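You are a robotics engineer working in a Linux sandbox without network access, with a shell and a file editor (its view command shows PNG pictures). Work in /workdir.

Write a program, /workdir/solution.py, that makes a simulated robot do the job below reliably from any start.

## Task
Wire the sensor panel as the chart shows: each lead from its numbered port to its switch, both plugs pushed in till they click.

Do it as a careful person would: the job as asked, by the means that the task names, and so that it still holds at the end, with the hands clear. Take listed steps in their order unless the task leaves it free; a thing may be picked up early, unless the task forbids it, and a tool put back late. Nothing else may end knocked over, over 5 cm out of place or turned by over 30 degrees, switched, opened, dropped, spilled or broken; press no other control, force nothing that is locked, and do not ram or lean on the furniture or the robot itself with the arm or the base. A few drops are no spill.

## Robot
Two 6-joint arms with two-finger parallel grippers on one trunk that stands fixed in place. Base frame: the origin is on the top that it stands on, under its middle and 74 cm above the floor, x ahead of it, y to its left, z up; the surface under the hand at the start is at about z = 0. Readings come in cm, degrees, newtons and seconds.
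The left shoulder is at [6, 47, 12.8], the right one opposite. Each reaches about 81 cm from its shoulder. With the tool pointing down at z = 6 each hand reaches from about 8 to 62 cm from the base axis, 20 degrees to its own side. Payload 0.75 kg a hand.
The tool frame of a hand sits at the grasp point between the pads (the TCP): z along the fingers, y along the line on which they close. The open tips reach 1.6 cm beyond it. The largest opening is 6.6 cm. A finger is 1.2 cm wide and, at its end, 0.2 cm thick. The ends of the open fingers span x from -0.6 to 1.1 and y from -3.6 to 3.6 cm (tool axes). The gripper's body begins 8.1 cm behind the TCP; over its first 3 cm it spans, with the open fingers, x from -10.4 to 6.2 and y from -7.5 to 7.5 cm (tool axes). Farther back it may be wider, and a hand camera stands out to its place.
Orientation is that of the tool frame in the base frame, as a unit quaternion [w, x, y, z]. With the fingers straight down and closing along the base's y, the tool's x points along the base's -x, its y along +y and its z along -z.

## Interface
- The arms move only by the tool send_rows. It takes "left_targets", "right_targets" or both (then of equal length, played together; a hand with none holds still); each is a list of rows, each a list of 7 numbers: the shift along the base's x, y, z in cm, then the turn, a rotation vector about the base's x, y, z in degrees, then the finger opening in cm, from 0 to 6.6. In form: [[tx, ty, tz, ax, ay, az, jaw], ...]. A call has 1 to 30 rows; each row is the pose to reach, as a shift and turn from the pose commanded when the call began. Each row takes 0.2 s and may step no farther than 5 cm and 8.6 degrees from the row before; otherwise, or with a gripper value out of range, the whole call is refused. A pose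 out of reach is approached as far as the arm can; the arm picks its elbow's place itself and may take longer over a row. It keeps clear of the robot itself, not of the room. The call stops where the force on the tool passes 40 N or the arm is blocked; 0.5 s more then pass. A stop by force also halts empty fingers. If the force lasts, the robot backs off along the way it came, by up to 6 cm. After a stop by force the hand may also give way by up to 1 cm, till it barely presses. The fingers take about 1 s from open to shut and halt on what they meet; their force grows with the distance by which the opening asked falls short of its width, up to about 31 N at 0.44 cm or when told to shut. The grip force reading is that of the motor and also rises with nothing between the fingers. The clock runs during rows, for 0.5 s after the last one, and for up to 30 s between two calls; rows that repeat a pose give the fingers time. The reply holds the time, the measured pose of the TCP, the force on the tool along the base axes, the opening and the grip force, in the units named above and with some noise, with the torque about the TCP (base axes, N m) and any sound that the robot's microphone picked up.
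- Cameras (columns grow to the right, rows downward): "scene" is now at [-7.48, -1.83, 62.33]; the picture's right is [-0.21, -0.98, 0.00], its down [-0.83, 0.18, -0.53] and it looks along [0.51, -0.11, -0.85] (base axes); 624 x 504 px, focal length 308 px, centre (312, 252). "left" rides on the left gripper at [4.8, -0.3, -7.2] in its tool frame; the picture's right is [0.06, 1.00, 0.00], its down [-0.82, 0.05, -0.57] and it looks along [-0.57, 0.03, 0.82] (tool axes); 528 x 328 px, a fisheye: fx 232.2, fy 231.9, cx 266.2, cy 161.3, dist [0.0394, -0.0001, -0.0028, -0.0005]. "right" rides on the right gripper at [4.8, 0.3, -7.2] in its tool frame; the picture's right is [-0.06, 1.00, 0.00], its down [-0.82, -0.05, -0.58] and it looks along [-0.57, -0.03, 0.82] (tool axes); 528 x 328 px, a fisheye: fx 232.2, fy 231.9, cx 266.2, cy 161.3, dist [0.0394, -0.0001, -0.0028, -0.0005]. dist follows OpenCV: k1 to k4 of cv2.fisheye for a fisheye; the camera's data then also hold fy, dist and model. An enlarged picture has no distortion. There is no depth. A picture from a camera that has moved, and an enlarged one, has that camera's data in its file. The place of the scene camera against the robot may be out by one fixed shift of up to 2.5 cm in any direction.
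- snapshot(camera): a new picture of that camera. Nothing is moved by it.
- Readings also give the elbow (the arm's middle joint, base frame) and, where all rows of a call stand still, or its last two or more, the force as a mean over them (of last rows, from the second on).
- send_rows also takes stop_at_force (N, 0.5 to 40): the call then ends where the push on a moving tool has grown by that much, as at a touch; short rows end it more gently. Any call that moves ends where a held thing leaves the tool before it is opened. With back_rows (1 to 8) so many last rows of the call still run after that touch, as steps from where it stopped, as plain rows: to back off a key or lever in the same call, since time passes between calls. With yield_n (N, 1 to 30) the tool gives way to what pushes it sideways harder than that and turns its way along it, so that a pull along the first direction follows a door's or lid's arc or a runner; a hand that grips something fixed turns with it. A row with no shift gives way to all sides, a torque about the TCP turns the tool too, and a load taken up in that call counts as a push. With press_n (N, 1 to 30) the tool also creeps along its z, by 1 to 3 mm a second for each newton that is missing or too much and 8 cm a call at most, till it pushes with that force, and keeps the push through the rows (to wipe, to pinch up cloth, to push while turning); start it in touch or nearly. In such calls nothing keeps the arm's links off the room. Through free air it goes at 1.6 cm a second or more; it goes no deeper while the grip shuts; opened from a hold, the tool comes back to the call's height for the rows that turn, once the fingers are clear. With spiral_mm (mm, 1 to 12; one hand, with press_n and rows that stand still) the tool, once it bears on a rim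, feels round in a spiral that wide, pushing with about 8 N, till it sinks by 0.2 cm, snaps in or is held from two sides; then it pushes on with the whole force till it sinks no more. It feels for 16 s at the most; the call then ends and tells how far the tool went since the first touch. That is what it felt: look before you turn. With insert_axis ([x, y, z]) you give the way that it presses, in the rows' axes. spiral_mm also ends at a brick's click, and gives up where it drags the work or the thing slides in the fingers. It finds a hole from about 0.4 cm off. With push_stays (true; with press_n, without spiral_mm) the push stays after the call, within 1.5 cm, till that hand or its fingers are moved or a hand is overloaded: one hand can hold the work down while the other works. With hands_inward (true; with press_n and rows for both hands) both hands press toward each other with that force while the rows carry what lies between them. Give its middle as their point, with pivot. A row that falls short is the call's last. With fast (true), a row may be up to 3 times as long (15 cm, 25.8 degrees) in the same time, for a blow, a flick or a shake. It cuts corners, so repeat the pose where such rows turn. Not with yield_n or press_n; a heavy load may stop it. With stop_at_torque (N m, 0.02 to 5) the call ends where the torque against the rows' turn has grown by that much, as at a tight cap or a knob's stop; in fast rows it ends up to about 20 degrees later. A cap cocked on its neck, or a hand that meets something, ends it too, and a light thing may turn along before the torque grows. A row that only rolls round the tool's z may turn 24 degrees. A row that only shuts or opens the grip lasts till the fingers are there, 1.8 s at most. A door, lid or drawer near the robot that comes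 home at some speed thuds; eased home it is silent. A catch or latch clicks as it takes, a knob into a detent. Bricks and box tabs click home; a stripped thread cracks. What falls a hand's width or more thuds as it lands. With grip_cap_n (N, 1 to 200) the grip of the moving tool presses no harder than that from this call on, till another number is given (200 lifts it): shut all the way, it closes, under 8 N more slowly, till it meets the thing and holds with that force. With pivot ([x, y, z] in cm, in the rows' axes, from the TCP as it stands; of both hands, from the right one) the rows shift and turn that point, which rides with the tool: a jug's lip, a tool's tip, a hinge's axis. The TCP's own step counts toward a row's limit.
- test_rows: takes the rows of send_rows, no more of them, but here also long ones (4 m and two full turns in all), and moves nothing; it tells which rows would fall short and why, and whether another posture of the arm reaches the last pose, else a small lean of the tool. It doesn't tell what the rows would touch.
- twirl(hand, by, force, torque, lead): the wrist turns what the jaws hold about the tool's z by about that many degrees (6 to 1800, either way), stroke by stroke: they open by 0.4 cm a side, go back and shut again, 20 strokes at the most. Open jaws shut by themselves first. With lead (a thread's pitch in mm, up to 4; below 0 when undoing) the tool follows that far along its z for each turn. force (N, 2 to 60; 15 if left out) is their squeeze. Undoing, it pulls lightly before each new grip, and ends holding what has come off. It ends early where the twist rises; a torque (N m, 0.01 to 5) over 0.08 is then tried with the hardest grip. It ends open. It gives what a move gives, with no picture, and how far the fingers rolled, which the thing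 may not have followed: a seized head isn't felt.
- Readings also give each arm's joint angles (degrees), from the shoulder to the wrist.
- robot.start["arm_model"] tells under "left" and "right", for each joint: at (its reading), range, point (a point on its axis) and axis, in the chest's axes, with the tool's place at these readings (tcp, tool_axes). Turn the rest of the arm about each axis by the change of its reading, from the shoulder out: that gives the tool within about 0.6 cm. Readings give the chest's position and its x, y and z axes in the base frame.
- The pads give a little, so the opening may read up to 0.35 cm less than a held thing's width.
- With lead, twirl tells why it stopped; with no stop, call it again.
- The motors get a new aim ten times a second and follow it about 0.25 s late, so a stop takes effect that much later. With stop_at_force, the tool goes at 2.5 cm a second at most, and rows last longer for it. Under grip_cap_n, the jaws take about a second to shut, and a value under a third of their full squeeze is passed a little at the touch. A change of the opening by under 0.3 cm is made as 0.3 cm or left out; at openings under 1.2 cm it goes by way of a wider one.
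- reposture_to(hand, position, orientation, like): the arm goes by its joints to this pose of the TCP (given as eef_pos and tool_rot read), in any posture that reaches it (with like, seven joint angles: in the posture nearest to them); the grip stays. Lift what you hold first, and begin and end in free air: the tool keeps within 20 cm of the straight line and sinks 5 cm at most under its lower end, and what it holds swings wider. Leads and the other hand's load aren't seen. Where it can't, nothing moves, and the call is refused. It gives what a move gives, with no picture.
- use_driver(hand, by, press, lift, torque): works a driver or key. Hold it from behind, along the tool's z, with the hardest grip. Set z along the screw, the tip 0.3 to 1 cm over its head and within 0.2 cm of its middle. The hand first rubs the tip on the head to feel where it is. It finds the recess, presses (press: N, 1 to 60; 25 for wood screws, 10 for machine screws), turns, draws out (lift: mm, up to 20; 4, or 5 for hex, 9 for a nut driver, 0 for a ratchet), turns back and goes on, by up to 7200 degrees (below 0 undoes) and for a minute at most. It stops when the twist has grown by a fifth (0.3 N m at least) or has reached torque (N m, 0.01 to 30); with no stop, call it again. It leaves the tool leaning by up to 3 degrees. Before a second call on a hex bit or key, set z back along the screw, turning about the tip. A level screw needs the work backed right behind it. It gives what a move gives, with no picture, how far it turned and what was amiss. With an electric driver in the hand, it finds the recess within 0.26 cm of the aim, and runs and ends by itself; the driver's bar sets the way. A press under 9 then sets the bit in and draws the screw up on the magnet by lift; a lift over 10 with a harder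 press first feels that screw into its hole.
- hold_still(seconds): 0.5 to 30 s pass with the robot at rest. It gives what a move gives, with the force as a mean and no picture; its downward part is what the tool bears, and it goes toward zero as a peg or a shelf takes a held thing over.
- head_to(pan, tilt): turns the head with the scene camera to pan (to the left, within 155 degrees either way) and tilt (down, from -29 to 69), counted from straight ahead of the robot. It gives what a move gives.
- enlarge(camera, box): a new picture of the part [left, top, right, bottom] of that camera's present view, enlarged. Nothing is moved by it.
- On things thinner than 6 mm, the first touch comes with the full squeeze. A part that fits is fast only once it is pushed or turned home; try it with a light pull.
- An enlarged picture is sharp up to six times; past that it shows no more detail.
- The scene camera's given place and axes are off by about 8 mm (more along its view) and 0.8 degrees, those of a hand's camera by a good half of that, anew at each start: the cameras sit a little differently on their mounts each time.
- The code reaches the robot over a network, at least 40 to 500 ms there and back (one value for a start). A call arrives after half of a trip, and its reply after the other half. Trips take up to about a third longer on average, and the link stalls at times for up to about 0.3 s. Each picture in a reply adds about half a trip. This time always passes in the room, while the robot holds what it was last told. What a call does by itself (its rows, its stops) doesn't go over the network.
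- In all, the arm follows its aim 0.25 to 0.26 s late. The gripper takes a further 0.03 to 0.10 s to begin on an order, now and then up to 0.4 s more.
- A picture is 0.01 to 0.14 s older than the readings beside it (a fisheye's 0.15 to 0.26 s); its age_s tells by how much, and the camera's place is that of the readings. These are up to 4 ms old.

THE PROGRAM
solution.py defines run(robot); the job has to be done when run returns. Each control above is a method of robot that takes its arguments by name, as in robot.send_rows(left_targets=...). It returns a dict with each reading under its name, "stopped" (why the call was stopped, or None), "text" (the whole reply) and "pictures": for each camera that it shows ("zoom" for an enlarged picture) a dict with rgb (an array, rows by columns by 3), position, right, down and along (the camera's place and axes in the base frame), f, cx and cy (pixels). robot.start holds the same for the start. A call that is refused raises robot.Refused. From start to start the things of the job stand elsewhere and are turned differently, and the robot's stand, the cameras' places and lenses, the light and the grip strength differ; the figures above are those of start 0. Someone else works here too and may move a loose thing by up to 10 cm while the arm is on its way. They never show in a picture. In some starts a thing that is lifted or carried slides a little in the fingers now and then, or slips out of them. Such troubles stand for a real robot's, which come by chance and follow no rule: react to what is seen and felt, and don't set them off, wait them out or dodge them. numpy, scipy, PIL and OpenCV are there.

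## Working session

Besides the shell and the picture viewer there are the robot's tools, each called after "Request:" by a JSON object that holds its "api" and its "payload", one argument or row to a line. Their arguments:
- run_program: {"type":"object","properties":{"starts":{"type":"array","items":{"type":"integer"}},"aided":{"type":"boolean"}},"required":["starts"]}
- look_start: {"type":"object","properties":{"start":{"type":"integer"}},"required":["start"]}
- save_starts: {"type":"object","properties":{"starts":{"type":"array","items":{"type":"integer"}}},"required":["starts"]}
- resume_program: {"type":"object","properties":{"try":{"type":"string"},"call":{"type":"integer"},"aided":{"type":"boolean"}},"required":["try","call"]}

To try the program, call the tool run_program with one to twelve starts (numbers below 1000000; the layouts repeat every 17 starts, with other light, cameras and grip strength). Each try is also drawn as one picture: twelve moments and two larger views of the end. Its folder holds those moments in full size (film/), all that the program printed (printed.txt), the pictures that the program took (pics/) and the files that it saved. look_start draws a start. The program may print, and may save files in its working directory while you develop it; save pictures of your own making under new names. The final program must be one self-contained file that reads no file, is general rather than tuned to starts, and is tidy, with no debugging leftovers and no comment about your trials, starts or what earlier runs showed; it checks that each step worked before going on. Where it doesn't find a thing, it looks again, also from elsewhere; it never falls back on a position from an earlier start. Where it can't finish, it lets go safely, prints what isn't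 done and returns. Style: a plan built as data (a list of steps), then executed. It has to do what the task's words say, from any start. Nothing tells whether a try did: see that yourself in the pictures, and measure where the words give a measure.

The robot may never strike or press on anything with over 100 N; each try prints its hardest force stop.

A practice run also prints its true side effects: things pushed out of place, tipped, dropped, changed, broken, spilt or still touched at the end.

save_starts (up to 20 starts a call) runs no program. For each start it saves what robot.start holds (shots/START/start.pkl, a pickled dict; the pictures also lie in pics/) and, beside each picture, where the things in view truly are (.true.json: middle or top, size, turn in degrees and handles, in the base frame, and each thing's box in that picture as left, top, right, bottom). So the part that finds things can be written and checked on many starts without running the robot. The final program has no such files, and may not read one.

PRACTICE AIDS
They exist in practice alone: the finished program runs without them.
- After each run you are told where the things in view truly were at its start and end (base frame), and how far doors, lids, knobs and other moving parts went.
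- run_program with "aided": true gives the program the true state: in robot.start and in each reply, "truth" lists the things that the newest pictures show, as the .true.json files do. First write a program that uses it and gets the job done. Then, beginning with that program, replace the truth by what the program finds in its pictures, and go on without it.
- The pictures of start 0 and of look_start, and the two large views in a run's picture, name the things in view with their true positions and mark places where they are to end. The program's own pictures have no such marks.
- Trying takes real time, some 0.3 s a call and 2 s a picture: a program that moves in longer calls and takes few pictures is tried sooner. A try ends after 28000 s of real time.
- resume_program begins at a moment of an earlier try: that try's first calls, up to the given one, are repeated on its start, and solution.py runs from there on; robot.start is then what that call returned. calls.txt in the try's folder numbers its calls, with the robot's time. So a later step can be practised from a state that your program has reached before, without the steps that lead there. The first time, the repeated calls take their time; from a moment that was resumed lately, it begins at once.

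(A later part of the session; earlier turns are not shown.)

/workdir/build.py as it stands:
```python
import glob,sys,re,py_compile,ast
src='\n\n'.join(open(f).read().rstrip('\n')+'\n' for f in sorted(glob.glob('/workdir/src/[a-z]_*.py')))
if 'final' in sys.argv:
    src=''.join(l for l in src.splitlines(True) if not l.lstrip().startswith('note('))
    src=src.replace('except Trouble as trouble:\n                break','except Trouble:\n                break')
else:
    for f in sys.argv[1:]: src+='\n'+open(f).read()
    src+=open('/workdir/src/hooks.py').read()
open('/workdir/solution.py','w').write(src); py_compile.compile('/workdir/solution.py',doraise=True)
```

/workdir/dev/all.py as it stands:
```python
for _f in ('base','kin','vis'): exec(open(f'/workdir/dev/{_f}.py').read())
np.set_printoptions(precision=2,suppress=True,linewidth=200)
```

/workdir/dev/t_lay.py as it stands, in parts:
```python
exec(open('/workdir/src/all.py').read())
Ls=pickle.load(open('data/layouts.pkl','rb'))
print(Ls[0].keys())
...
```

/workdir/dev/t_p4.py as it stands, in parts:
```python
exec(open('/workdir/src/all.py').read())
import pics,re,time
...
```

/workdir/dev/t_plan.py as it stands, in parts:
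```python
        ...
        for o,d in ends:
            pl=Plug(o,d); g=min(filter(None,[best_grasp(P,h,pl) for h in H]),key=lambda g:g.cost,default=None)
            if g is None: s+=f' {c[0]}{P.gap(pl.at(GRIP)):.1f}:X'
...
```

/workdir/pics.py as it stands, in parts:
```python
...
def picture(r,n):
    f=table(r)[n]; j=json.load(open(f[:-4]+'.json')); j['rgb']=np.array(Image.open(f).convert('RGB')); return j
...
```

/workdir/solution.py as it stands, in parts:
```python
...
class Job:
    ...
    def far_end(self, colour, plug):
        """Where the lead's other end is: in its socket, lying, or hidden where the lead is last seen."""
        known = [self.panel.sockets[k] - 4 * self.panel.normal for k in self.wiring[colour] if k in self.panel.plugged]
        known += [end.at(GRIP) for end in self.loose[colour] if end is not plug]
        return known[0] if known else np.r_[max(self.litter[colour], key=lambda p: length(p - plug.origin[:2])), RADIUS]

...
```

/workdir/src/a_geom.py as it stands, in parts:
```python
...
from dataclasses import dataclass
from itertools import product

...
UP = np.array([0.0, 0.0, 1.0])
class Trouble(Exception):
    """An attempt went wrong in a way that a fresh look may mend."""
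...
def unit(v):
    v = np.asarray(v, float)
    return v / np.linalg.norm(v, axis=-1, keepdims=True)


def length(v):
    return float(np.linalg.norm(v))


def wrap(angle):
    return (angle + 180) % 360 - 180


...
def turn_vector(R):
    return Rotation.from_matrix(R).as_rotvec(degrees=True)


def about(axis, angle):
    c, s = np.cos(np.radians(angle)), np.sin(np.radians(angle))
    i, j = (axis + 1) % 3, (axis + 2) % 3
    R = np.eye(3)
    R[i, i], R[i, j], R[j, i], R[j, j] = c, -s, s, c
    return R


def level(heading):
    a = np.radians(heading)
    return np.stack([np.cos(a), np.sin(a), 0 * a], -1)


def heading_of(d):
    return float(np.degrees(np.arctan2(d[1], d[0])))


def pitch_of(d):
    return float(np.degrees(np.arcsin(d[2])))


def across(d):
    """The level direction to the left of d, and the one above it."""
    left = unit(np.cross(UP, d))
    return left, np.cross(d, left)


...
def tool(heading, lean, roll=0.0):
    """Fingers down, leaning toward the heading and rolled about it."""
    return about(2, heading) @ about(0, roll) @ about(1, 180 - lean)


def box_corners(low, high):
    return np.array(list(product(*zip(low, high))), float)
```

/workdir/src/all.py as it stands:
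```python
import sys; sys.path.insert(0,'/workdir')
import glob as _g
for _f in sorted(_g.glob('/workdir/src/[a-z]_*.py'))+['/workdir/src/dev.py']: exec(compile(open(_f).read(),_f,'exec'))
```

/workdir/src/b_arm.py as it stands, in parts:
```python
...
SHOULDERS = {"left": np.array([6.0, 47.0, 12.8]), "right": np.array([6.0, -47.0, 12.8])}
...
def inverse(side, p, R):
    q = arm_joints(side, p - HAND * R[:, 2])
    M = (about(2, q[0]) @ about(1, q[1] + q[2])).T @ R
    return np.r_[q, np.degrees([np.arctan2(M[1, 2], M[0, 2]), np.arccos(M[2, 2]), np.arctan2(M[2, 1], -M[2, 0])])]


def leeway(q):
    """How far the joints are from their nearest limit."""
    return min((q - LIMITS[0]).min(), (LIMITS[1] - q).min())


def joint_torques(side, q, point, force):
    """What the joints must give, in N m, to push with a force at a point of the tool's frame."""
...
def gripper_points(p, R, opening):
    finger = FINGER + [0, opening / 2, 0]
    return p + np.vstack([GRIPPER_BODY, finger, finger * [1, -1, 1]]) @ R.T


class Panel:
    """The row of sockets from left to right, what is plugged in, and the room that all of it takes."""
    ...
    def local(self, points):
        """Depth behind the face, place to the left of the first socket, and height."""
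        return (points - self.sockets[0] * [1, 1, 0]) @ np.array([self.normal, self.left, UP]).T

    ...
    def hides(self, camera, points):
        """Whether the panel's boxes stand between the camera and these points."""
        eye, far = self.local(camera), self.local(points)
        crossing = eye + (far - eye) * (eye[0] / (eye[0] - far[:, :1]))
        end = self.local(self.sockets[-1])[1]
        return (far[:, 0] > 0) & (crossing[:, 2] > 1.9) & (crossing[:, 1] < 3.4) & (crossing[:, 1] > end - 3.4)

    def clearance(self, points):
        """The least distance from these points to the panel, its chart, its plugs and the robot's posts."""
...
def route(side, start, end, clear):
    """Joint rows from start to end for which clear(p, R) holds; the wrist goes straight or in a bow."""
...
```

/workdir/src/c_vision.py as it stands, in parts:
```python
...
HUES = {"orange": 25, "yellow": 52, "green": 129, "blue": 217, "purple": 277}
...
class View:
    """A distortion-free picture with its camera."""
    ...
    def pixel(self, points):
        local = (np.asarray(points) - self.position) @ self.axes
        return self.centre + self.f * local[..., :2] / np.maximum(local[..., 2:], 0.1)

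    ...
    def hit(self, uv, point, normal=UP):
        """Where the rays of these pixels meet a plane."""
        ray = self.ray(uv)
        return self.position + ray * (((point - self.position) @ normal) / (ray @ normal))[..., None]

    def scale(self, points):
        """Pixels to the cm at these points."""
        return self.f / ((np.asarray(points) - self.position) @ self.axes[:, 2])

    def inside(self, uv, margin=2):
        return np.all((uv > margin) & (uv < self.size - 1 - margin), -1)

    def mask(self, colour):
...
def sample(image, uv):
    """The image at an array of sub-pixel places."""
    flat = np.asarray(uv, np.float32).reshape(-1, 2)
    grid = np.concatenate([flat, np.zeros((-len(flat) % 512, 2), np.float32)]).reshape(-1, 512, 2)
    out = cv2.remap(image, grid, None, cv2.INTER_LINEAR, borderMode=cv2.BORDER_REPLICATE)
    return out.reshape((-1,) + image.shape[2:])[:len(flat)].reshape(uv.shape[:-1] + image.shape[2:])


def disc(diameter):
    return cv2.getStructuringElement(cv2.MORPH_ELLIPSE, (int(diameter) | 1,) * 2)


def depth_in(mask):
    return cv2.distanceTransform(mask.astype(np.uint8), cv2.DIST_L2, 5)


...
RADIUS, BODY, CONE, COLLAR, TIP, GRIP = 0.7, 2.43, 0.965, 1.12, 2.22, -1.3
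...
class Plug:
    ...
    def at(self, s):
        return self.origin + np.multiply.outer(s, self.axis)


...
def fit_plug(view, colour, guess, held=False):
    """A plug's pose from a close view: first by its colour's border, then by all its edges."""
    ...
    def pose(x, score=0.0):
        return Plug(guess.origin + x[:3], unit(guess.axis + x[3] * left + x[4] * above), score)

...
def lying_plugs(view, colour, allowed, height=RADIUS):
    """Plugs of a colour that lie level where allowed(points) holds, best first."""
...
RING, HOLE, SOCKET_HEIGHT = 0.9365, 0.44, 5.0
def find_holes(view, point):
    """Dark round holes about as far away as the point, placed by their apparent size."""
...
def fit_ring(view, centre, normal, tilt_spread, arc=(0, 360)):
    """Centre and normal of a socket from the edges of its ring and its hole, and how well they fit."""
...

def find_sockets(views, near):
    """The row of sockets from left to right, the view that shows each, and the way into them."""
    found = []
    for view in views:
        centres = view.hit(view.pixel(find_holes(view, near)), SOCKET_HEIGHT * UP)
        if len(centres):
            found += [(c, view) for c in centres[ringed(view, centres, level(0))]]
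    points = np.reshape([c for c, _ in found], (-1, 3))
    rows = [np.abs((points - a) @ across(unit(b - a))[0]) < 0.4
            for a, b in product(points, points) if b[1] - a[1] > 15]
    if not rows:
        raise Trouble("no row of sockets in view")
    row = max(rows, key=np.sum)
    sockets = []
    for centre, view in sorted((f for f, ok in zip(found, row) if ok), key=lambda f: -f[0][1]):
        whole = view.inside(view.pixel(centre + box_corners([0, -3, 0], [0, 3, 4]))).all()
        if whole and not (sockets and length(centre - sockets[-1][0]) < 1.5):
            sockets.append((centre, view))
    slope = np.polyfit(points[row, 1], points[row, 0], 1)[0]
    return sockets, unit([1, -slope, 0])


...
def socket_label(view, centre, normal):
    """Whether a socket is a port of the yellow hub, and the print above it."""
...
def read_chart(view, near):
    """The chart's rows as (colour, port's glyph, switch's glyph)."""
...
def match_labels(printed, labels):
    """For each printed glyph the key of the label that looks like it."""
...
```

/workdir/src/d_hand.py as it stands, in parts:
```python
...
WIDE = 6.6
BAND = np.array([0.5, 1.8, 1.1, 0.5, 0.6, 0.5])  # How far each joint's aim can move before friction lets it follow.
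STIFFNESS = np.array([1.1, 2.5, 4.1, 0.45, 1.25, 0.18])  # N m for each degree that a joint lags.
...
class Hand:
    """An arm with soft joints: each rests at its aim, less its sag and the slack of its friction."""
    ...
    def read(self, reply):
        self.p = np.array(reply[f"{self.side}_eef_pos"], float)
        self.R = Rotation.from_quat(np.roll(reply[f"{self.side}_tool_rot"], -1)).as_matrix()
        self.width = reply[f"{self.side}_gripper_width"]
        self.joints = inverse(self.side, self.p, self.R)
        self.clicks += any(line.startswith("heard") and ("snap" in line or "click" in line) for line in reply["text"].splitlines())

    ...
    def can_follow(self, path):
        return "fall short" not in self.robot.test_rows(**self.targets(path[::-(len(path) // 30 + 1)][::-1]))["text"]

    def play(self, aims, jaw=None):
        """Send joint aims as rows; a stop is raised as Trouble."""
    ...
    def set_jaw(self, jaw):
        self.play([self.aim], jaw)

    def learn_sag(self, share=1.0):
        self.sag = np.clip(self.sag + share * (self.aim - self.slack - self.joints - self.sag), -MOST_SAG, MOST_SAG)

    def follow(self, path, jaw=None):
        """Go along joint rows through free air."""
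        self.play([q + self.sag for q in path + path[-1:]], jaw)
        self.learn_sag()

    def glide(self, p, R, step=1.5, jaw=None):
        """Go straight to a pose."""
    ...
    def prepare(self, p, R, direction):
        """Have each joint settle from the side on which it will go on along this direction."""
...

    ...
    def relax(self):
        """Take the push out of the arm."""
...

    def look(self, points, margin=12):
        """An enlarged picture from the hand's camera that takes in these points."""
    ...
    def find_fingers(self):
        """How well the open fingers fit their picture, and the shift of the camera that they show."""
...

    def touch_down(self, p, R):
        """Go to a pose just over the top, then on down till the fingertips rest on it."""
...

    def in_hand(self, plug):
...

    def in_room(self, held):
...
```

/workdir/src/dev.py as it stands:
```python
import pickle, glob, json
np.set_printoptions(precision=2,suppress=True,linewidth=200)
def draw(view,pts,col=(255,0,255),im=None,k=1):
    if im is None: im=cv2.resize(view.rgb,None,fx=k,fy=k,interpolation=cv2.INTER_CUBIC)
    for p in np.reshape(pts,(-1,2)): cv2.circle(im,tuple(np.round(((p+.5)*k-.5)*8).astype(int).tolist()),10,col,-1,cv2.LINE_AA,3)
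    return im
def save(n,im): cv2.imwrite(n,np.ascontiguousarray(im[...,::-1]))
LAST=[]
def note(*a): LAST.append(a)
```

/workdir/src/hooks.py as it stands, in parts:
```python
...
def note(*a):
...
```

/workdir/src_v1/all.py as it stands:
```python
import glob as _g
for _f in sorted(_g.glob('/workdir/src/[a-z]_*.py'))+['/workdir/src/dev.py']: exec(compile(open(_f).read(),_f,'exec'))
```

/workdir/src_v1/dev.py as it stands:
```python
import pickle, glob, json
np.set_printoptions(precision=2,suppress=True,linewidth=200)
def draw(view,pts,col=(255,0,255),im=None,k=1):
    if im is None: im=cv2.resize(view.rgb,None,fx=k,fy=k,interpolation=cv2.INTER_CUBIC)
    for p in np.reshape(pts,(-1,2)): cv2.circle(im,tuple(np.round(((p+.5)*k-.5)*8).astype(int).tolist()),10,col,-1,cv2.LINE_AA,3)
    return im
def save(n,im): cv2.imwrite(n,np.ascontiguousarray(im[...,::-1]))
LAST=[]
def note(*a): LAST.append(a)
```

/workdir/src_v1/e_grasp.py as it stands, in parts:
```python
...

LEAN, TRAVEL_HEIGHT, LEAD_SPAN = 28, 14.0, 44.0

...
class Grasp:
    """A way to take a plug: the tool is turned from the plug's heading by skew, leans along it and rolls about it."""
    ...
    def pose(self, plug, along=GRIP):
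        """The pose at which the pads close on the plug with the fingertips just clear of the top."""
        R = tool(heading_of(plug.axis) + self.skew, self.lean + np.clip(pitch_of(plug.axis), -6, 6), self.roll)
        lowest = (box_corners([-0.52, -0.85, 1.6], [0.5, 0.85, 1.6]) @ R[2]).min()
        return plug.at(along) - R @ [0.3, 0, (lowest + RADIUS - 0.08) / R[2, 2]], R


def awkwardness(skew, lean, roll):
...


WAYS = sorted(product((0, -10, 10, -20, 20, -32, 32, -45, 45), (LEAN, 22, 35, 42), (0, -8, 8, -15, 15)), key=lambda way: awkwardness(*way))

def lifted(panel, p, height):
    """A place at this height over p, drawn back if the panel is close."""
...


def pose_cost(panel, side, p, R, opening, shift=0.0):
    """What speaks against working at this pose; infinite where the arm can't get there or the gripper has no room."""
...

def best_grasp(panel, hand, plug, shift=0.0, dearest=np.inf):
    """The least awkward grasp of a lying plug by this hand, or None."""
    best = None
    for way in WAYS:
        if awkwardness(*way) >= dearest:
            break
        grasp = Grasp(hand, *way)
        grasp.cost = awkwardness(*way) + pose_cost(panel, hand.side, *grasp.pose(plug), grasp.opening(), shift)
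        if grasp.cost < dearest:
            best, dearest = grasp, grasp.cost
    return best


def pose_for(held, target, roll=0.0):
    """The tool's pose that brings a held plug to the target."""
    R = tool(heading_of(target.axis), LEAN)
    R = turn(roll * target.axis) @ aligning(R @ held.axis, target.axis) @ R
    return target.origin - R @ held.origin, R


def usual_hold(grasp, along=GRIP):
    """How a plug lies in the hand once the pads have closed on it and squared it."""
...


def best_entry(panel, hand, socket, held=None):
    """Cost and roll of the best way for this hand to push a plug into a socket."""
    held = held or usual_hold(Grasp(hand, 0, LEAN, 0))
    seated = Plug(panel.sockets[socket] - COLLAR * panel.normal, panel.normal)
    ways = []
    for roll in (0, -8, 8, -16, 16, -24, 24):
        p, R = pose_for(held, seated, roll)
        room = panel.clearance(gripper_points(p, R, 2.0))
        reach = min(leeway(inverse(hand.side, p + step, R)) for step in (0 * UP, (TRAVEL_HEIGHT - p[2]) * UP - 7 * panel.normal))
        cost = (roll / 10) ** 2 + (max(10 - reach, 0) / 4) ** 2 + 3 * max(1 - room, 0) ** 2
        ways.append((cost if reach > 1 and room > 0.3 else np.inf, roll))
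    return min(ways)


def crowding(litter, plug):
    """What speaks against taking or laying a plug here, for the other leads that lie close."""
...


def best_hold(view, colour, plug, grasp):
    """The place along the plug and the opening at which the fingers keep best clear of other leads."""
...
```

```bash
cd /workdir && python3 - <<'EOF'
s=open('src/e_grasp.py').read()
s=s.replace("LEAN, TRAVEL_HEIGHT, LEAD_SPAN = 28, 14.0, 44.0","LEAN, TRAVEL_HEIGHT, LEAD_SPAN, BITE = 28, 12.0, 44.0, 0.85")
s=s.replace('''        """The pose at which the pads close on the plug with the fingertips just clear of the top."""
        R = tool(heading_of(plug.axis) + self.skew, self.lean + np.clip(pitch_of(plug.axis), -6, 6), self.roll)
        lowest = (box_corners([-0.52, -0.85, 1.6], [0.5, 0.85, 1.6]) @ R[2]).min()
        return plug.at(along) - R @ [0.3, 0, (lowest + RADIUS - 0.08) / R[2, 2]], R
''','''        """The pose at which the pads close on the plug with the fingertips down on the top."""
        R = tool(heading_of(plug.axis) + self.skew, self.lean + np.clip(pitch_of(plug.axis), -28, 10), self.roll)
        lowest = (box_corners([-0.52, -0.85, 1.6], [0.5, 0.85, 1.6]) @ R[2]).min()
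        return plug.at(along) - R @ [0.3, 0, (lowest + BITE) / R[2, 2]], R
''')
s=s.replace("(LEAN, 22, 35, 42), (0, -8, 8, -15, 15))","(LEAN, 22, 35, 12, 42, 0), (0, -8, 8, -15, 15))")
a=s.index('def best_grasp('); b=s.index('def pose_for(')
s=s[:a]+'''def grasps(panel, hand, plug, shift=0.0):
    """The grasps of a lying plug by this hand, the least awkward first."""
    found = []
    for way in WAYS:
        found.sort(key=lambda grasp: grasp.cost)
        while found and found[0].cost <= awkwardness(*way):
            yield found.pop(0)
        grasp = Grasp(hand, *way)
        grasp.cost = awkwardness(*way) + pose_cost(panel, hand.side, *grasp.pose(plug), grasp.opening(), shift)
        found += [grasp] * (grasp.cost < np.inf)
    yield from sorted(found, key=lambda grasp: grasp.cost)


def square_cost(panel, hand, plug):
    """What speaks against taking a plug squarely, even if it comes to lie a little turned."""
    return sum(pose_cost(panel, hand.side, *Grasp(hand, skew, LEAN, 0).pose(plug), 3.0) for skew in (0, -15, 15))


'''+s[b:]
s=s.replace("found += [grasp] * (grasp.cost < np.inf)","if grasp.cost < np.inf:\n            found.append(grasp)")
s+='''

def lying(middle, heading):
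    """A plug that lies level with its middle over this place."""
    return Plug(np.r_[middle[:2], RADIUS] - GRIP * level(heading), level(heading))


def trace(points, start):
    """How far along a cord each of its points lies from the given place; it may be hidden for a short way."""
    apart = cdist(points, points)
    steps = np.where(apart < 2, apart, np.where(apart < 6, 1.5 * apart, 0))
    return dijkstra(steps, indices=np.argmin(np.linalg.norm(points - start[:2], axis=1)))


def cord_at(points, arc, place):
    """The piece of a traced cord at a place along it, as a plug that points on along the cord; None where it is hidden."""
    behind, here, ahead = (points[np.abs(arc - place - k) < 0.8] for k in (-1.5, 0, 1.5))
    if min(len(behind), len(here), len(ahead)) < 2:
        return None
    return lying(here.mean(0), heading_of(ahead.mean(0) - behind.mean(0)))


def cord_points(view, colour, allowed):
    """Where a colour covers the top, as points on a grid."""
    points = view.hit(np.argwhere(depth_in(view.mask(colour)) > 1)[:, ::-1], 0.4 * UP)
    return np.unique(np.round(points[allowed(points), :2] / 0.4), axis=0) * 0.4
'''
open('src/e_grasp.py','w').write(s)
EOF
cat > src/f_job.py <<'EOF'
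# ---------------------------------------------------------------- the job

class Job:
    """What is known of the bench, and the actions that the plan is made of."""

    def __init__(self, robot):
        self.robot = robot
        self.hands = [Hand(robot, side) for side in SHOULDERS]
        self.scene = self.panel = None
        self.scene_shift = np.zeros(3)
        self.wiring, self.loose, self.cords = {}, {}, {}
        self.misses = dict.fromkeys(HUES, 0)

    # ------------------------------------------------------------ moving about

    def way(self, hand, p, R):
        """Joint rows through free air to a pose."""
        def clear(p, R):
            return p[2] > 8 and (self.panel is None or self.panel.clearance(gripper_points(p, R, WIDE)) > room)

        room = 0.0
        if self.panel:
            room = min(2, *(self.panel.clearance(gripper_points(*pose, WIDE)) - 0.3 for pose in ((hand.p, hand.R), (p, R))))
        return route(hand.side, hand.joints, inverse(hand.side, p, R), clear)

    def travel(self, hand, p, R, jaw=None):
        hand.follow(self.way(hand, p, R), jaw)

    def can_reach(self, hand, p, R):
        """Whether the arm gets over a pose and down to it without meeting the robot's body."""
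        try:
            return hand.can_follow(self.way(hand, lifted(self.panel, p, TRAVEL_HEIGHT), R) + [inverse(hand.side, p, R)])
        except (Trouble, self.robot.Refused):
            return False

    def rise(self, hand):
        if hand.p[2] < TRAVEL_HEIGHT - 2:
            hand.glide(lifted(self.panel, hand.p, TRAVEL_HEIGHT), hand.R, 2)

    def park(self):
        """Both hands open and out at the sides, where they hide nothing."""
        for hand in sorted(self.hands, key=lambda hand: hand.p[2]):
            home = np.array([30, np.sign(SHOULDERS[hand.side][1]) * 49, 27])
            if length(hand.p - home) > 4 or hand.width < WIDE - 0.5:
                self.rise(hand)
                self.travel(hand, home, tool(0, 0), WIDE)

    def let_go(self):
        """After trouble: set down what is in the hand and get clear."""
        for hand in self.hands:
            if hand.jaw < 1 and hand.width > 0.3:
                hand.relax()
                if hand.p[2] > 3:
                    hand.glide(hand.p - np.clip(13 - self.panel.gap(hand.p), 0, None) * self.panel.normal, hand.R)
                    hand.glide(np.r_[hand.p[:2], 2.6], hand.R)
            if hand.jaw < 1:
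                hand.set_jaw(2.6)
        self.park()

    # ------------------------------------------------------------ looking

    def zoom(self, low, high):
        """An enlarged picture from the head of a box in the room."""
        uv = self.scene.pixel(box_corners(low, high) - self.scene_shift)
        box = np.clip([uv.min(0), uv.max(0)], 0, self.scene.size).ravel()
        return View(self.robot.enlarge(camera="scene", box=[int(b) for b in box])["pictures"]["zoom"], self.scene_shift)

    def turn_head(self, attempt):
        pan, tilt = [(0, 56), (0, 49), (12, 58), (-12, 58), (0, 63)][attempt % 5]
        self.robot.head_to(pan=pan, tilt=tilt)
        self.scene = View(self.robot.snapshot(camera="scene")["pictures"]["scene"])

    def calibrate(self, attempt):
        """Find where each hand's camera really sits, by the open fingers in its picture."""
        self.park()
        for hand in self.hands:
            finds = [hand.find_fingers()]
            for heading, lean in ((30, 0), (0, -20), (-30, -20)):
                if finds[-1][0] < 0.8:
                    self.travel(hand, hand.p, tool(heading * np.sign(hand.p[1]), lean))
                    finds.append(hand.find_fingers())
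            score, hand.camera_shift = max(finds, key=lambda find: find[0])
            if score < 0.4:
                raise Trouble(f"the {hand.side} fingers can't be made out")
        return True

    def read_panel(self, attempt):
        """Find the sockets, and read from the chart which two belong to each lead."""
        self.turn_head(attempt)
        yellow = cv2.morphologyEx(self.scene.mask("yellow").astype(np.uint8), cv2.MORPH_OPEN, np.ones((3, 3)))
        count, _, sizes, centres = cv2.connectedComponentsWithStats(yellow)
        if count < 2:
            raise Trouble("the panel's hub isn't in view")
        hub = self.scene.hit(centres[1 + np.argmax(sizes[1:, cv2.CC_STAT_AREA])], 7 * UP)
        found, normal = find_sockets([self.zoom(hub + [-8, a, -4], hub + [6, b, 5]) for a, b in ((-4, 30), (-36, 2))], hub)
        labels = [socket_label(view, centre, normal) for centre, view in found]
        rows = read_chart(self.zoom(hub + [10, -30, -7], hub + [22, 30, 29]), hub + [18, 0, 12])
        colours, ports, switches = zip(*rows)
        ports = match_labels(ports, {k: form for k, (port, form) in enumerate(labels) if port})
        switches = match_labels(switches, {k: form for k, (port, form) in enumerate(labels) if not port})
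        self.wiring = {colour: (switch, port) for colour, port, switch in zip(colours, ports, switches)}
        self.panel = Panel(np.array([centre for centre, _ in found]), normal)
        note("wiring", self.wiring, self.panel.sockets[0], heading_of(normal))
        return True

    def measure_panel(self, attempt):
        """Correct the head camera's place by what the hands' cameras see of the panel."""
        sockets, normal = self.panel.sockets, self.panel.normal
        shifts = []
        for hand in self.hands:
            middle = sockets[np.argmin(np.abs(sockets[:, 1] - (0.15 + 0.05 * attempt) * SHOULDERS[hand.side][1]))]
            R = tool(heading_of(normal), LEAN)
            self.travel(hand, lifted(self.panel, middle - 12 * normal, TRAVEL_HEIGHT + 2), R)
            hand.glide(hand.p - 4 * UP, R)
            shifts.append(row_shift(hand.look(middle + box_corners([0, -11, -2], [0, 11, 2])), sockets, normal, middle))
            self.park()
        shift = np.mean(shifts, 0) * [1, 1, 0]
        note("scene shift", shift, shifts)
        if length(shifts[0] - shifts[1]) > 2.8:
            raise Trouble("the hands don't agree on where the panel is")
        self.scene_shift, self.panel.sockets = self.scene_shift + shift, sockets + shift
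        for hand, own in zip(self.hands, shifts):
            hand.panel_shift = own - shift
        return True

    def survey(self, attempt=0):
        """Find all loose plugs and where the leads lie, and see that the plugged ones are still in."""
        self.park()
        if attempt:
            self.turn_head(attempt)
        panel = self.panel
        front = panel.sockets[:, 0].max()
        views = [self.zoom([2, a, 0], [front + 4, b, 6]) for a, b in ((-5, 54), (-54, 5))]
        bodies = {k: panel.sockets[k] - np.outer(np.linspace(1.6, 3.6, 8), panel.normal) for k in panel.plugged}
        for k, body in bodies.items():
            shares = [sample(cv2.dilate(view.mask(panel.plugged[k]).astype(np.float32), disc(0.5 * view.scale(body[0]))), view.pixel(body)).mean()
                      for view in views if view.inside(view.pixel(body)).all()]
            if shares and max(shares) < 0.35:
                print(f"The {panel.plugged.pop(k)} plug has come out of its socket.")
        for colour in self.wiring:
            found, points = [], []
            for view in views:
                taken = np.reshape([view.hit(view.pixel(bodies[k][4]), RADIUS * UP) for k in panel.plugged], (-1, 3))

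                def on_top(p):
                    return (panel.gap(p) > -9) & ~panel.hides(view.position, p)

                found += lying_plugs(view, colour, lambda p: on_top(p) & (cdist(p, taken).min(1, initial=9) > 1.7))
                points.append(cord_points(view, colour, on_top))
            self.cords[colour] = np.unique(np.vstack(points), axis=0)
            ends = []
            for plug in sorted(found, key=lambda plug: -plug.score):
                if plug.score > 0.7 and all(length(plug.at(GRIP) - end.at(GRIP)) > 2 for end in ends):
                    ends.append(plug)
            self.loose[colour] = ends[:sum(k not in panel.plugged for k in self.wiring[colour])]
        note("survey", {c[0]: [(*np.round(p.at(GRIP)[:2]).astype(int).tolist(), round(heading_of(p.axis)), round(p.score, 2)) for p in e] for c, e in self.loose.items() if e})
        return True

    def ends(self, colour, socket):
        """The end of a lead that goes into this socket, and its other end; a hidden one has no score."""
        panel, cord = self.panel, self.cords[colour]
        other = sum(self.wiring[colour]) - socket
        ends = list(self.loose[colour])
        if other in panel.plugged:
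            ends.append(Plug(panel.sockets[other] - COLLAR * panel.normal, panel.normal))
        if not ends or not len(cord):
            raise Trouble(f"no {colour} plug is in view")
        if len(ends) == 1:
            arc = np.nan_to_num(trace(cord, ends[0].at(GRIP)), posinf=0)
            last, before = (cord[np.abs(arc - arc.max() + k) < 2].mean(0) for k in (0, 3))
            ends.insert(0, lying(last, heading_of(last - before)))
        if other not in panel.plugged:
            ends.sort(key=lambda end: end.origin[1] * (socket - other))
        return ends

    def other_leads(self, colour):
        return np.vstack([points for other, points in self.cords.items() if other != colour])

    def look_at_held(self, hand, colour, held, also=()):
        """The held plug's pose in the hand, and the view that shows it."""
        if hand.width < 1:
            raise Trouble(f"the {colour} plug has slipped out")
        guess = hand.in_room(held)
        view = hand.look([guess.at(-3.6), guess.at(TIP + 0.3), *also])
        held = hand.in_hand(fit_plug(view, colour, guess, held=True))
        note("   held", held.origin, held.axis, round(held.score, 2), "w", hand.width)
        return held, view

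    # ------------------------------------------------------------ handling

    def first_reachable(self, choices, plug):
        """The first of a few grasps that the arm can carry out, or None."""
        return next((grasp for grasp in islice(choices, 8) if self.can_reach(grasp.hand, *grasp.pose(plug))), None)

    def hover(self, plug, grasp):
        """Bring the open hand over a plug; gives the view from there."""
        hand = grasp.hand
        p, R = grasp.pose(plug)
        self.travel(hand, lifted(self.panel, p, TRAVEL_HEIGHT), R, WIDE)
        hand.glide(lifted(self.panel, p, 8.0), R)
        hand.learn_sag()
        return hand.look(plug.at(GRIP) + box_corners([-4.5, -4.5, 0], [4.5, 4.5, 0]))

    def pick(self, colour, plug, grasp):
        """Take a lying plug and lift it; gives its pose in the hand."""
        hand, panel = grasp.hand, self.panel
        note("pick", colour, hand.side, grasp.skew, grasp.lean, grasp.roll, round(grasp.cost, 1), "gap", round(panel.gap(plug.at(GRIP)), 1))
        view = self.hover(plug, grasp)
        found = lying_plugs(view, colour, lambda points: np.linalg.norm(points - plug.at(GRIP), axis=1) < 4.5)
        if not found or found[0].score < 0.5:
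            raise Trouble(f"the {colour} plug isn't where it was")
        seen = fit_plug(view, colour, found[0])
        shift = (seen.at(GRIP) - plug.at(GRIP)) * [1, 1, 0]
        note("   seen", seen.origin, round(heading_of(seen.axis)), round(pitch_of(seen.axis)), round(found[0].score, 2), round(seen.score, 2), "shift", shift)
        if length(shift) > 3 or level(heading_of(seen.axis)) @ plug.axis < 0.9:
            raise Trouble(f"the {colour} plug has moved")
        p, R = grasp.pose(seen)
        if leeway(inverse(hand.side, p, R)) < 0 or panel.clearance(gripper_points(p - shift, R, grasp.opening())) < 0.3:
            grasp = next((other for other in grasps(panel, hand, seen, shift) if abs(other.skew - grasp.skew) < 35), None)
            if grasp is None:
                raise Trouble(f"the {colour} plug is out of reach")
            note("   regrasp", grasp.skew, grasp.lean, grasp.roll)
            p, R = grasp.pose(seen)
        over = unit(UP - R[2, 1] * R[:, 1])
        hand.prepare(p, R, -over)
        hand.place(p + 2.8 * over, R, 4.0, share=1)
        view = hand.look([seen.at(s) + side * across(seen.axis)[0] for s in (-4.5, 2.5) for side in (-2, 2)])
        seen = fit_plug(view, colour, seen)
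        note("   seen", seen.origin, round(heading_of(seen.axis)), round(pitch_of(seen.axis)), round(seen.score, 2))
        if seen.score < 0.3:
            raise Trouble(f"the {colour} plug isn't where it was")
        along, opening = best_hold(view, colour, seen, grasp)
        p, R = grasp.pose(seen, along)
        hand.place(p + 1.8 * over, R, opening)
        hand.glide(p, R, 0.5)
        note("   down", hand.p - p, "z", hand.p[2])
        hand.set_jaw(0)
        note("   shut", hand.width, hand.p - p)
        if hand.width < 1:
            raise Trouble(f"the fingers missed the {colour} plug")
        if panel.gap(hand.p) < 7:
            hand.glide(lifted(panel, hand.p, hand.p[2] + 0.8), hand.R, 1)
        self.rise(hand)
        hand.learn_sag()
        held = self.look_at_held(hand, colour, usual_hold(grasp, along))[0]
        return held if held.score > 0.4 else usual_hold(grasp, along)

    def lay_down(self, hand, colour, held, near, far_end, taker):
        """Lay the held plug on a free spot near a given pose, where the taker can grasp it squarely."""
        panel, litter = self.panel, self.other_leads(colour)
        spots = []
        for gap, y, heading in product(range(11, 28, 2), range(-39, 40, 3), range(-135, 136, 15)):
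            middle = np.array([panel.sockets[:, 0].mean() - gap, y, RADIUS])
            span = (middle - far_end.at(-4)) * [1, 1, 0]
            if length(span) < LEAD_SPAN - 3 and middle[0] > 11:
                bend = abs(wrap(heading - heading_of(span)))
                cost = length(middle - near.at(GRIP)) / 8 + (wrap(heading - heading_of(near.axis)) / 90) ** 2 + (bend / 90) ** 2
                spots.append((cost, middle, heading))
        best, dearest = None, np.inf
        for cost, middle, heading in sorted(spots, key=lambda spot: spot[0]):
            if cost >= dearest:
                break
            spot = lying(middle, heading)
            p, R = pose_for(held, spot)
            cost += crowding(litter, spot)
            if cost < dearest:
                cost += pose_cost(panel, hand.side, p, R, 3.0)
            if cost < dearest:
                cost += square_cost(panel, taker, spot)
            if cost < dearest:
                best, dearest = (p, R), cost
        if best is None:
            raise Trouble(f"no place to lay the {colour} plug")
        p, R = best
        note("lay", p, round(heading_of(R @ held.axis)), round(dearest, 1))
        self.travel(hand, lifted(panel, p, TRAVEL_HEIGHT), R)
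        hand.glide(p + 2 * UP, R)
        hand.learn_sag()
        hand.glide(p + 0.3 * UP, R, 0.6)
        hand.set_jaw(2.8)
        self.rise(hand)

    def cord_grasp(self, colour, stuck):
        """A free piece of cord near a stuck end, how far along it lies, and its grasp; None if there is none."""
        cord, litter = self.cords[colour], self.other_leads(colour)
        arc = trace(cord, stuck.at(GRIP))
        ways = []
        for place in range(7, 31, 2):
            piece = cord_at(cord, arc, place)
            for heading, hand in product((0, 180), self.hands) if piece else ():
                turned = lying(piece.at(GRIP), heading_of(piece.axis) + heading)
                for grasp in islice(grasps(self.panel, hand, turned), 1):
                    ways.append((place / 4 + grasp.cost + crowding(litter, turned), place, turned, grasp))
        ways.sort(key=lambda way: way[0])
        return next((way[1:] for way in ways[:8] if self.can_reach(way[3].hand, *way[3].pose(way[2]))), None)

    def tug(self, colour, stuck, far_end, place, piece, grasp):
        """Draw an end that can't be taken out into the open by its cord."""
        hand, panel, litter = grasp.hand, self.panel, self.other_leads(colour)
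        note("tug", colour, stuck.at(GRIP), place, piece.at(GRIP), round(heading_of(piece.axis)), hand.side, grasp.skew, grasp.lean, grasp.roll)
        p, R = grasp.pose(piece)
        end, ways = stuck.at(GRIP), []
        for x, y in product(range(9, 34, 2), range(-41, 42, 2)):
            middle = np.array([x, y, RADIUS])
            drawn = length(end - middle) - place
            if 4 < drawn < 20 and (not far_end[2] > 3 or length(middle - far_end) < LEAD_SPAN - place):
                comes = lying(end - drawn * unit(end - middle), heading_of(end - middle))
                turned = about(2, wrap(heading_of(end - middle) - heading_of(end - piece.at(GRIP)))) @ R
                goal = p + middle - piece.at(GRIP) + UP
                cost = (((drawn - 11) / 6) ** 2 + crowding(litter, comes) / 2 + pose_cost(panel, hand.side, goal, turned, 3.0)
                        + min(20, *(square_cost(panel, taker, comes) for taker in self.hands)) + 0.3 * max(10 - panel.gap(comes.origin), 0))
                if cost < np.inf and abs(inverse(hand.side, goal, turned)[5] - inverse(hand.side, p, R)[5]) < 120:
                    ways.append((cost, goal, turned))
        if not ways:
            raise Trouble(f"no room to draw out the {colour} plug")
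        _, goal, turned = min(ways, key=lambda way: way[0])
        note("   to", goal, round(_, 1))
        self.hover(piece, grasp)
        hand.prepare(p, R, -UP)
        for height in (4.0, 2.2):
            hand.place(p + height * UP, R, 4.0, share=1)
            view = hand.look(piece.at(GRIP) + box_corners([-3, -3, 0], [3, 3, 0]))
            points = cord_points(view, colour, lambda points: np.abs((points - piece.at(GRIP)) @ piece.axis) < 1)
            aside = (points - piece.origin[:2]) @ across(piece.axis)[0][:2]
            if not np.any(np.abs(aside) < 2.5):
                raise Trouble(f"the {colour} cord isn't where it was")
            nearest = aside[np.argmin(np.abs(aside))]
            piece = Plug(piece.origin + aside[np.abs(aside - nearest) < 1].mean() * across(piece.axis)[0], piece.axis)
            p, R = grasp.pose(piece)
        hand.place(p + 1.8 * UP, R, best_hold(view, colour, piece, grasp)[1] - 0.5)
        hand.touch_down(p + 0.6 * UP, R)
        hand.set_jaw(0)
        note("   shut", hand.width, hand.p - p)
        if hand.width < 0.2:
            raise Trouble(f"the fingers missed the {colour} cord")
        hand.glide(hand.p + UP + 0.4 * (goal - hand.p) * [1, 1, 0], R)
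        hand.glide(goal, turned, 1)
        hand.set_jaw(2.4)
        self.rise(hand)

    def find_socket(self, hand, colour, held, centre, roll):
        """Look along the held plug for the hole that is nearest to where the socket should be."""
        normal, left = self.panel.normal, self.panel.left
        p, R = pose_for(held, Plug(centre - (TIP + 4) * normal - 0.9 * UP, normal), roll)
        hand.prepare(p, R, normal)
        for aside in (0, -1.2, 1.2):
            hand.place(p + aside * left, R, share=1)
            held, view = self.look_at_held(hand, colour, held, [centre + 2 * UP])
            rings = [fit_ring(view, hole, normal, 5) for hole in find_holes(view, centre)]
            note("   rings", [(np.round(c - centre, 2).tolist(), round(s, 2)) for c, _, s in rings])
            for seen, facing, score in rings:
                if score > 0.45 and np.all(np.abs((seen - centre) @ np.c_[normal, left, UP]) < [2.5, 1.6, 1.6]):
                    return held, seen, facing
        raise Trouble("the socket isn't where it was expected")

    def line_up(self, hand, colour, held, centre, facing, roll):
        """Bring the pin close before the hole; gives the pose at which it would touch."""
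        R = pose_for(held, Plug(centre, facing), roll)[1]
        for step, (gap, drop) in enumerate([(2.2, 0.7), (0.9, 0), (0.4, 0), (0.3, 0), (0.3, 0), (0.3, 0)]):
            hand.place(centre - gap * facing - drop * UP - R @ held.at(TIP), R)
            held, view = self.look_at_held(hand, colour, held, [centre + 2 * UP])
            if drop:
                holes = view.hit(view.pixel(find_holes(view, centre)), centre, facing)
                centre = min(holes, key=lambda hole: length(hole - centre), default=centre)
                centre, facing, score = fit_ring(view, centre, facing, 2)
                R = pose_for(held, Plug(centre, facing), roll)[1]
            else:
                centre, _, score = fit_ring(view, centre, facing, 0.01, (0, 181))
            miss = centre - hand.in_room(held).at(TIP)
            aside = miss - (miss @ facing) * facing
            note("   ring", centre, round(heading_of(facing), 1), round(pitch_of(facing), 1), round(score, 2), "miss", round(miss @ facing, 2), aside)
            if held.score < 0.35 or score < 0.35:
                raise Trouble("the pin or the socket can't be seen well")
            if step >= 2 and length(aside) < 0.03 + 0.02 * step:
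                break
        return held, centre, hand.p + aside + (miss @ facing) * self.panel.normal, R

    def push_home(self, hand, held, touch, R):
        """Push straight in with a growing force; tells whether the plug clicked home."""
        normal, clicks = self.panel.normal, hand.clicks
        hand.glide(touch, R, 0.15)
        offset, steer = hand.sag + hand.way * BAND / 2, np.zeros(6)
        for force in range(2, 25, 2):
            depth = (hand.p - touch) @ normal
            if hand.clicks > clicks or (force > 8 and depth < 0.15):
                break
            line = inverse(hand.side, touch + depth * normal, R)
            steer -= 0.3 * (hand.joints - line)
            load = joint_torques(hand.side, line, held.at(GRIP), force * normal) / STIFFNESS
            aim = inverse(hand.side, touch + (depth + 0.2) * normal, R) + offset + load + steer
            try:
                hand.play([(hand.aim + aim) / 2, aim, aim])
            except Trouble:
                break
            note("   push", force, hand.p - touch, turn_vector(hand.R @ R.T), hand.clicks > clicks)
        hand.relax()
        return hand.clicks > clicks

    def insert(self, hand, colour, held, socket, roll):
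        panel = self.panel
        note("insert", colour, socket, hand.side, roll)
        centre = panel.sockets[socket] + hand.panel_shift
        p, R = pose_for(held, Plug(centre - (TIP + 5) * panel.normal, panel.normal), roll)
        self.travel(hand, lifted(panel, p, TRAVEL_HEIGHT), R)
        hand.glide(p, R)
        hand.learn_sag()
        held, centre, facing = self.find_socket(hand, colour, held, centre, roll)
        for _ in range(3):
            held, centre, touch, R = self.line_up(hand, colour, held, centre, facing, roll)
            if self.push_home(hand, held, touch, R):
                panel.plugged[socket] = colour
                hand.set_jaw(2.1)
                hand.glide(hand.p - 3 * hand.R[:, 2], hand.R, 1)
                self.rise(hand)
                return
            hand.glide(touch - 2 * panel.normal, R, 0.5)
            held = self.look_at_held(hand, colour, held)[0]
        raise Trouble(f"the {colour} plug didn't click in")

    # ------------------------------------------------------------ the step for one plug

    def choose_grasp(self, plug, socket):
        """The best grasp of a plug; a hand that can't go on to the socket counts as a detour."""
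        detours = {hand: min(best_entry(self.panel, hand, socket)[0], DETOUR) for hand in self.hands}
        choices = merge(*(grasps(self.panel, hand, plug) for hand in self.hands), key=lambda grasp: grasp.cost + detours[grasp.hand])
        return self.first_reachable(choices, plug) if plug.score else None

    def plug_in(self, attempt, colour, socket):
        """Bring one end of a lead into its socket, or else to a better place to start from."""
        self.survey(attempt // 3)
        if socket in self.panel.plugged:
            return True
        plug, other = self.ends(colour, socket)
        grasp = self.choose_grasp(plug, socket)
        if not grasp or self.misses[colour] > 1:
            self.misses[colour] = 0
            cord = self.cord_grasp(colour, plug)
            if cord:
                self.tug(colour, plug, other.at(GRIP), *cord)
                return False
        if not grasp:
            plug, other, socket = other, plug, sum(self.wiring[colour]) - socket
            grasp = self.choose_grasp(plug, socket)
            if not grasp:
                raise Trouble(f"the {colour} lead can't be taken where it lies")
        hand = grasp.hand
        self.misses[colour] += 1
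        held = self.pick(colour, plug, grasp)
        cost, roll = best_entry(self.panel, hand, socket, held)
        if held.score and hand.width < 1.5 and cost < DETOUR and well_held(held):
            self.misses[colour] = 0
            self.insert(hand, colour, held, socket, roll)
        else:
            taker = min(self.hands, key=lambda hand: best_entry(self.panel, hand, socket))
            self.lay_down(hand, colour, held, plug, other, taker)
        return False

    def open_sockets(self):
        return [(colour, socket) for colour, pair in self.wiring.items() for socket in pair if socket not in self.panel.plugged]


# ---------------------------------------------------------------- the plan

FIRST_STEPS = [(Job.calibrate,), (Job.read_panel,), (Job.measure_panel,), (Job.survey,)]


def wiring_steps(job):
    """Lead by lead, the one nearest to the panel first: its switch, then its port; at last a check."""
    def distance(item):
        return np.mean([job.panel.gap(end.origin) for end in job.loose[item[0]]] or 0)

    return [(Job.plug_in, *item) for item in sorted(job.open_sockets(), key=distance)] + [(Job.survey,)]


def execute(job, plan, attempts=8):
    """Do each step till it reports that it is done; gives the steps that never did."""
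    failed = []
    for step in plan:
        action, *arguments = step
        for attempt in range(attempts):
            note("==", action.__name__, *arguments, attempt)
            try:
                if action(job, attempt, *arguments):
                    break
            except (Trouble, job.robot.Refused) as trouble:
                print(f"{action.__name__}: {trouble}")
                note("!!", trouble)
                recover(job)
        else:
            failed.append(step)
    return failed


def recover(job):
    for _ in range(3):
        try:
            return job.let_go()
        except (Trouble, job.robot.Refused) as trouble:
            print(f"let_go: {trouble}")
            note("!!", trouble)


def run(robot):
    job = Job(robot)
    for step in FIRST_STEPS:
        if execute(job, [step]):
            print(f"Nothing is wired: {step[0].__name__} failed.")
            return
    for _ in range(1):
        if job.open_sockets():
            execute(job, wiring_steps(job))
    recover(job)
    for colour, socket in job.open_sockets():
        print(f"Not done: the {colour} lead isn't in socket {socket + 1} from the left.")
    if not job.open_sockets():
        print("All leads are plugged in as the chart shows.")
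EOF
python3 - <<'EOF'
s=open('/workdir/src/a_geom.py').read()
s=s.replace("from itertools import product","from heapq import merge\nfrom itertools import islice, product")
open('/workdir/src/a_geom.py','w').write(s)
s=open('/workdir/src/e_grasp.py').read()
s=s.replace("BITE = 28, 12.0, 44.0, 0.85","BITE, DETOUR = 28, 12.0, 44.0, 0.85, 9.0")
s=s.replace('''def best_entry(''','''def well_held(held):
    """Whether a plug sits in the fingers so that it can be pushed, and the socket seen past it."""
    grip = held.at((0.3 - held.origin[0]) / min(held.axis[0], -0.1))
    return 17 < pitch_of(held.axis) < 39 and abs(held.axis[1]) < 0.15 and grip[2] < 1.6 and -2.3 < (grip - held.origin) @ held.axis < -0.2


def best_entry(''')
open('/workdir/src/e_grasp.py','w').write(s)
s=open('/workdir/src/c_vision.py').read()
s=s.replace('''def find_sockets(''','''def row_shift(view, sockets, normal, near):
    """How far a close view shows the row of sockets from where it was thought to be, told by their spacing."""
    left = across(normal)[0]
    rings = [fit_ring(view, hole, normal, 3) for hole in find_holes(view, near)]
    seen = np.reshape([centre for centre, _, score in rings if score > 0.45 and abs(centre[2] - SOCKET_HEIGHT) < 1.8], (-1, 3))
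    offsets = seen[:, None] - sockets
    ways = []
    for shift in offsets.reshape(-1, 3):
        fitting = np.abs((offsets - shift) @ left) < 0.8
        if fitting.sum() > 1:
            shift = np.median(offsets[fitting], 0)
            ways.append((3 * (len(seen) - fitting.sum()) + (length(shift) / 2.5) ** 2 / 2, shift.tolist()))
    note("  row", len(seen), len(rings), sorted({(round(float(w[0]), 1), *np.round(w[1], 1).tolist()) for w in ways})[:2])
    if not ways or length(min(ways)[1]) > 6:
        raise Trouble("the sockets aren't where they were expected")
    return np.array(min(ways)[1])


def find_sockets(''')
open('/workdir/src/c_vision.py','w').write(s)
EOF
cd /workdir && python3 build.py && sed -i 's/best_grasp(P,h,pl)/next(grasps(P,h,pl),None)/' dev/t_plan.py && python3 dev/t_plan.py
```

```text
0 ins l0 l0/r16 l0/r0 l0/r0 l-8/r0 r0 r0 r0 r0 r0 |  o7.4:r20,28,8=2 y30.6:r20,22,-8=3 g4.0:l-32,42,-8=7 g5.6:r20,28,15=5
1 ins l0 l0 l0 l0/r24 l0/r16 l0/r0 l-8/r0 r0 r0 r0 |  o4.1:l-45,35,-15=11 o1.5:X g4.5:l0,12,-8=4 g6.3:l10,28,15=4 p6.4:l-20,28,-15=4 p0.6:X
2 ins l0/r24 l0/r8 l0/r0 l-8/r0 l-16/r0 r0 r0 r0 r0 r-8 |  y28.5:r20,28,-8=3 g6.6:r-10,28,-15=3 g4.6:r20,35,15=7
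3 ins l0 l0 l0/r24 l0/r16 l0/r0 l0/r0 l-8/r0 r0 r0 r0 |  o1.9:l45,35,0=13 g1.6:X p2.2:r32,35,8=11
4 ins l0 l0 l0/r24 l0/r16 l0/r8 l-8/r0 l-16/r0 r0 r0 r0 |  o4.4:l-32,35,-15=8 o3.4:r32,42,15=11 g1.2:X g7.4:r20,28,8=2
5 ins l0 l0 l0 l0/r24 l0/r16 l0/r0 l-8/r0 l-24/r0 r0 r0 |  g5.4:r20,35,15=6 p4.2:l-20,35,-15=5
6 ins l0 l0 l0 l0 l0/r24 l0/r8 l0/r0 l-8/r0 r0 r0 |  o6.6:l-20,28,-8=2 g5.8:l-20,28,-15=5 g3.7:r32,35,15=8
7 ins l0 l0/r16 l0/r0 l0/r0 l-8/r0 l-24/r0 r0 r0 r0 r0 |  g5.2:l0,12,-8=3 g3.9:r32,35,15=8 p2.0:X p3.0:r32,42,15=14
8 ins l0 l0/r8 l0/r0 l0/r0 l-8/r0 r0 r0 r0 r0 r0 |  g3.4:l-32,35,-15=9 g7.3:r20,28,8=3 p5.0:l-20,35,-15=5 p4.5:r32,35,15=8
9 ins l0 l0 l0/r8 l0/r0 l0/r0 l0/r0 l-8/r0 r0 r0 r0 |  y24.1:l-10,22,8=2 g6.7:l10,35,8=2 p3.1:r32,35,15=10
10 ins l0 l0 l0/r24 l0/r16 l0/r8 l-8/r0 l-16/r0 r0 r0 r0 |  g0.9:X g5.7:r20,28,15=5
11 ins l0 l0/r24 l0/r8 l0/r0 l-8/r0 l-24/r0 r0 r0 r0 r0 |  g6.7:l-10,28,-15=3 g7.5:r20,28,8=2 p5.0:r20,28,15=5
12 ins l0 l0 l0/r24 l0/r16 l0/r8 l-8/r0 l-16/r0 r0 r0 r0 |  o5.0:l-20,28,-8=3 o2.4:X g1.6:X g6.2:r20,28,15=4
13 ins l0 l0 l0/r16 l0/r8 l0/r0 l-16/r0 l-24/r0 r0 r0 r0 |  o4.3:l-10,22,-8=2 o4.3:l32,35,15=8 g6.3:l-20,35,-8=3 g1.6:X
14 ins l0 l0 l0/r8 l0/r0 l0/r0 l-8/r0 l-16/r0 r0 r0 r0 |  g6.7:r-10,28,-15=3 g2.5:X p4.6:l-32,35,-15=7 p5.5:r20,28,15=5
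15 ins l0 l0 l0/r16 l0/r8 l0/r0 l-16/r0 l-24/r0 r0 r0 r0 |  o6.9:r10,35,8=2 g-1.5:X g2.5:X b3.2:l-20,35,-15=6 p3.4:l-32,35,-15=9 p7.5:r20,28,8=2
16 ins l0 l0 l0 l0/r24 l0/r16 l0/r0 l-8/r0 r0 r0 r0 |  o3.6:l10,12,-15=8 o4.5:l32,35,15=7 y24.4:l10,35,8=2 g7.4:r10,28,8=2
0.427290678024292
```

```bash
cd /workdir && python3 - <<'EOF'
s=open('src/f_job.py').read()
s=s.replace('''        plug, other = self.ends(colour, socket)
        grasp = self.choose_grasp(plug, socket)
        if not grasp or''','''        wanted = socket
        plug, other = self.ends(colour, socket)
        grasp = self.choose_grasp(plug, socket)
        if not grasp or''')
s=s.replace('''            self.lay_down(hand, colour, held, plug, other, taker)
        return False''','''            self.lay_down(hand, colour, held, plug, other, taker)
        return wanted in self.panel.plugged''')
open('src/f_job.py','w').write(s)
exec(open('/workdir/src/all.py').read())
import types
Ls=pickle.load(open('data/layouts.pkl','rb'))
P=Panel(Ls[15]['P'],Ls[15]['n']); 
for o,d in Ls[15]['plugs']['green']:
    pl=Plug(o,d); print(P.local(pl.at(GRIP)),heading_of(d))
    r=[]
    for w in WAYS:
        g=Grasp(None,*w); p,R=g.pose(pl); r.append((round(P.clearance(gripper_points(p,R,g.opening())),2),w,round(max(leeway(inverse(s,p,R)) for s in SHOULDERS))))
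    print(sorted(r)[-4:])
EOF
python3 build.py
```

```text
[1.51 9.63 0.7 ] 82.7375
[(np.float64(0.58), (20, 0, -15), 24), (np.float64(0.6), (20, 0, -8), 31), (np.float64(0.74), (10, 0, -8), 30), (np.float64(0.75), (10, 0, -15), 22)]
[ -2.53 -36.62   0.7 ] -93.08552631578948
[(np.float64(0.4), (45, 28, 15), 34), (np.float64(0.48), (45, 35, 15), 28), (np.float64(0.48), (45, 42, 8), 28), (np.float64(0.57), (45, 42, 15), 24)]
```

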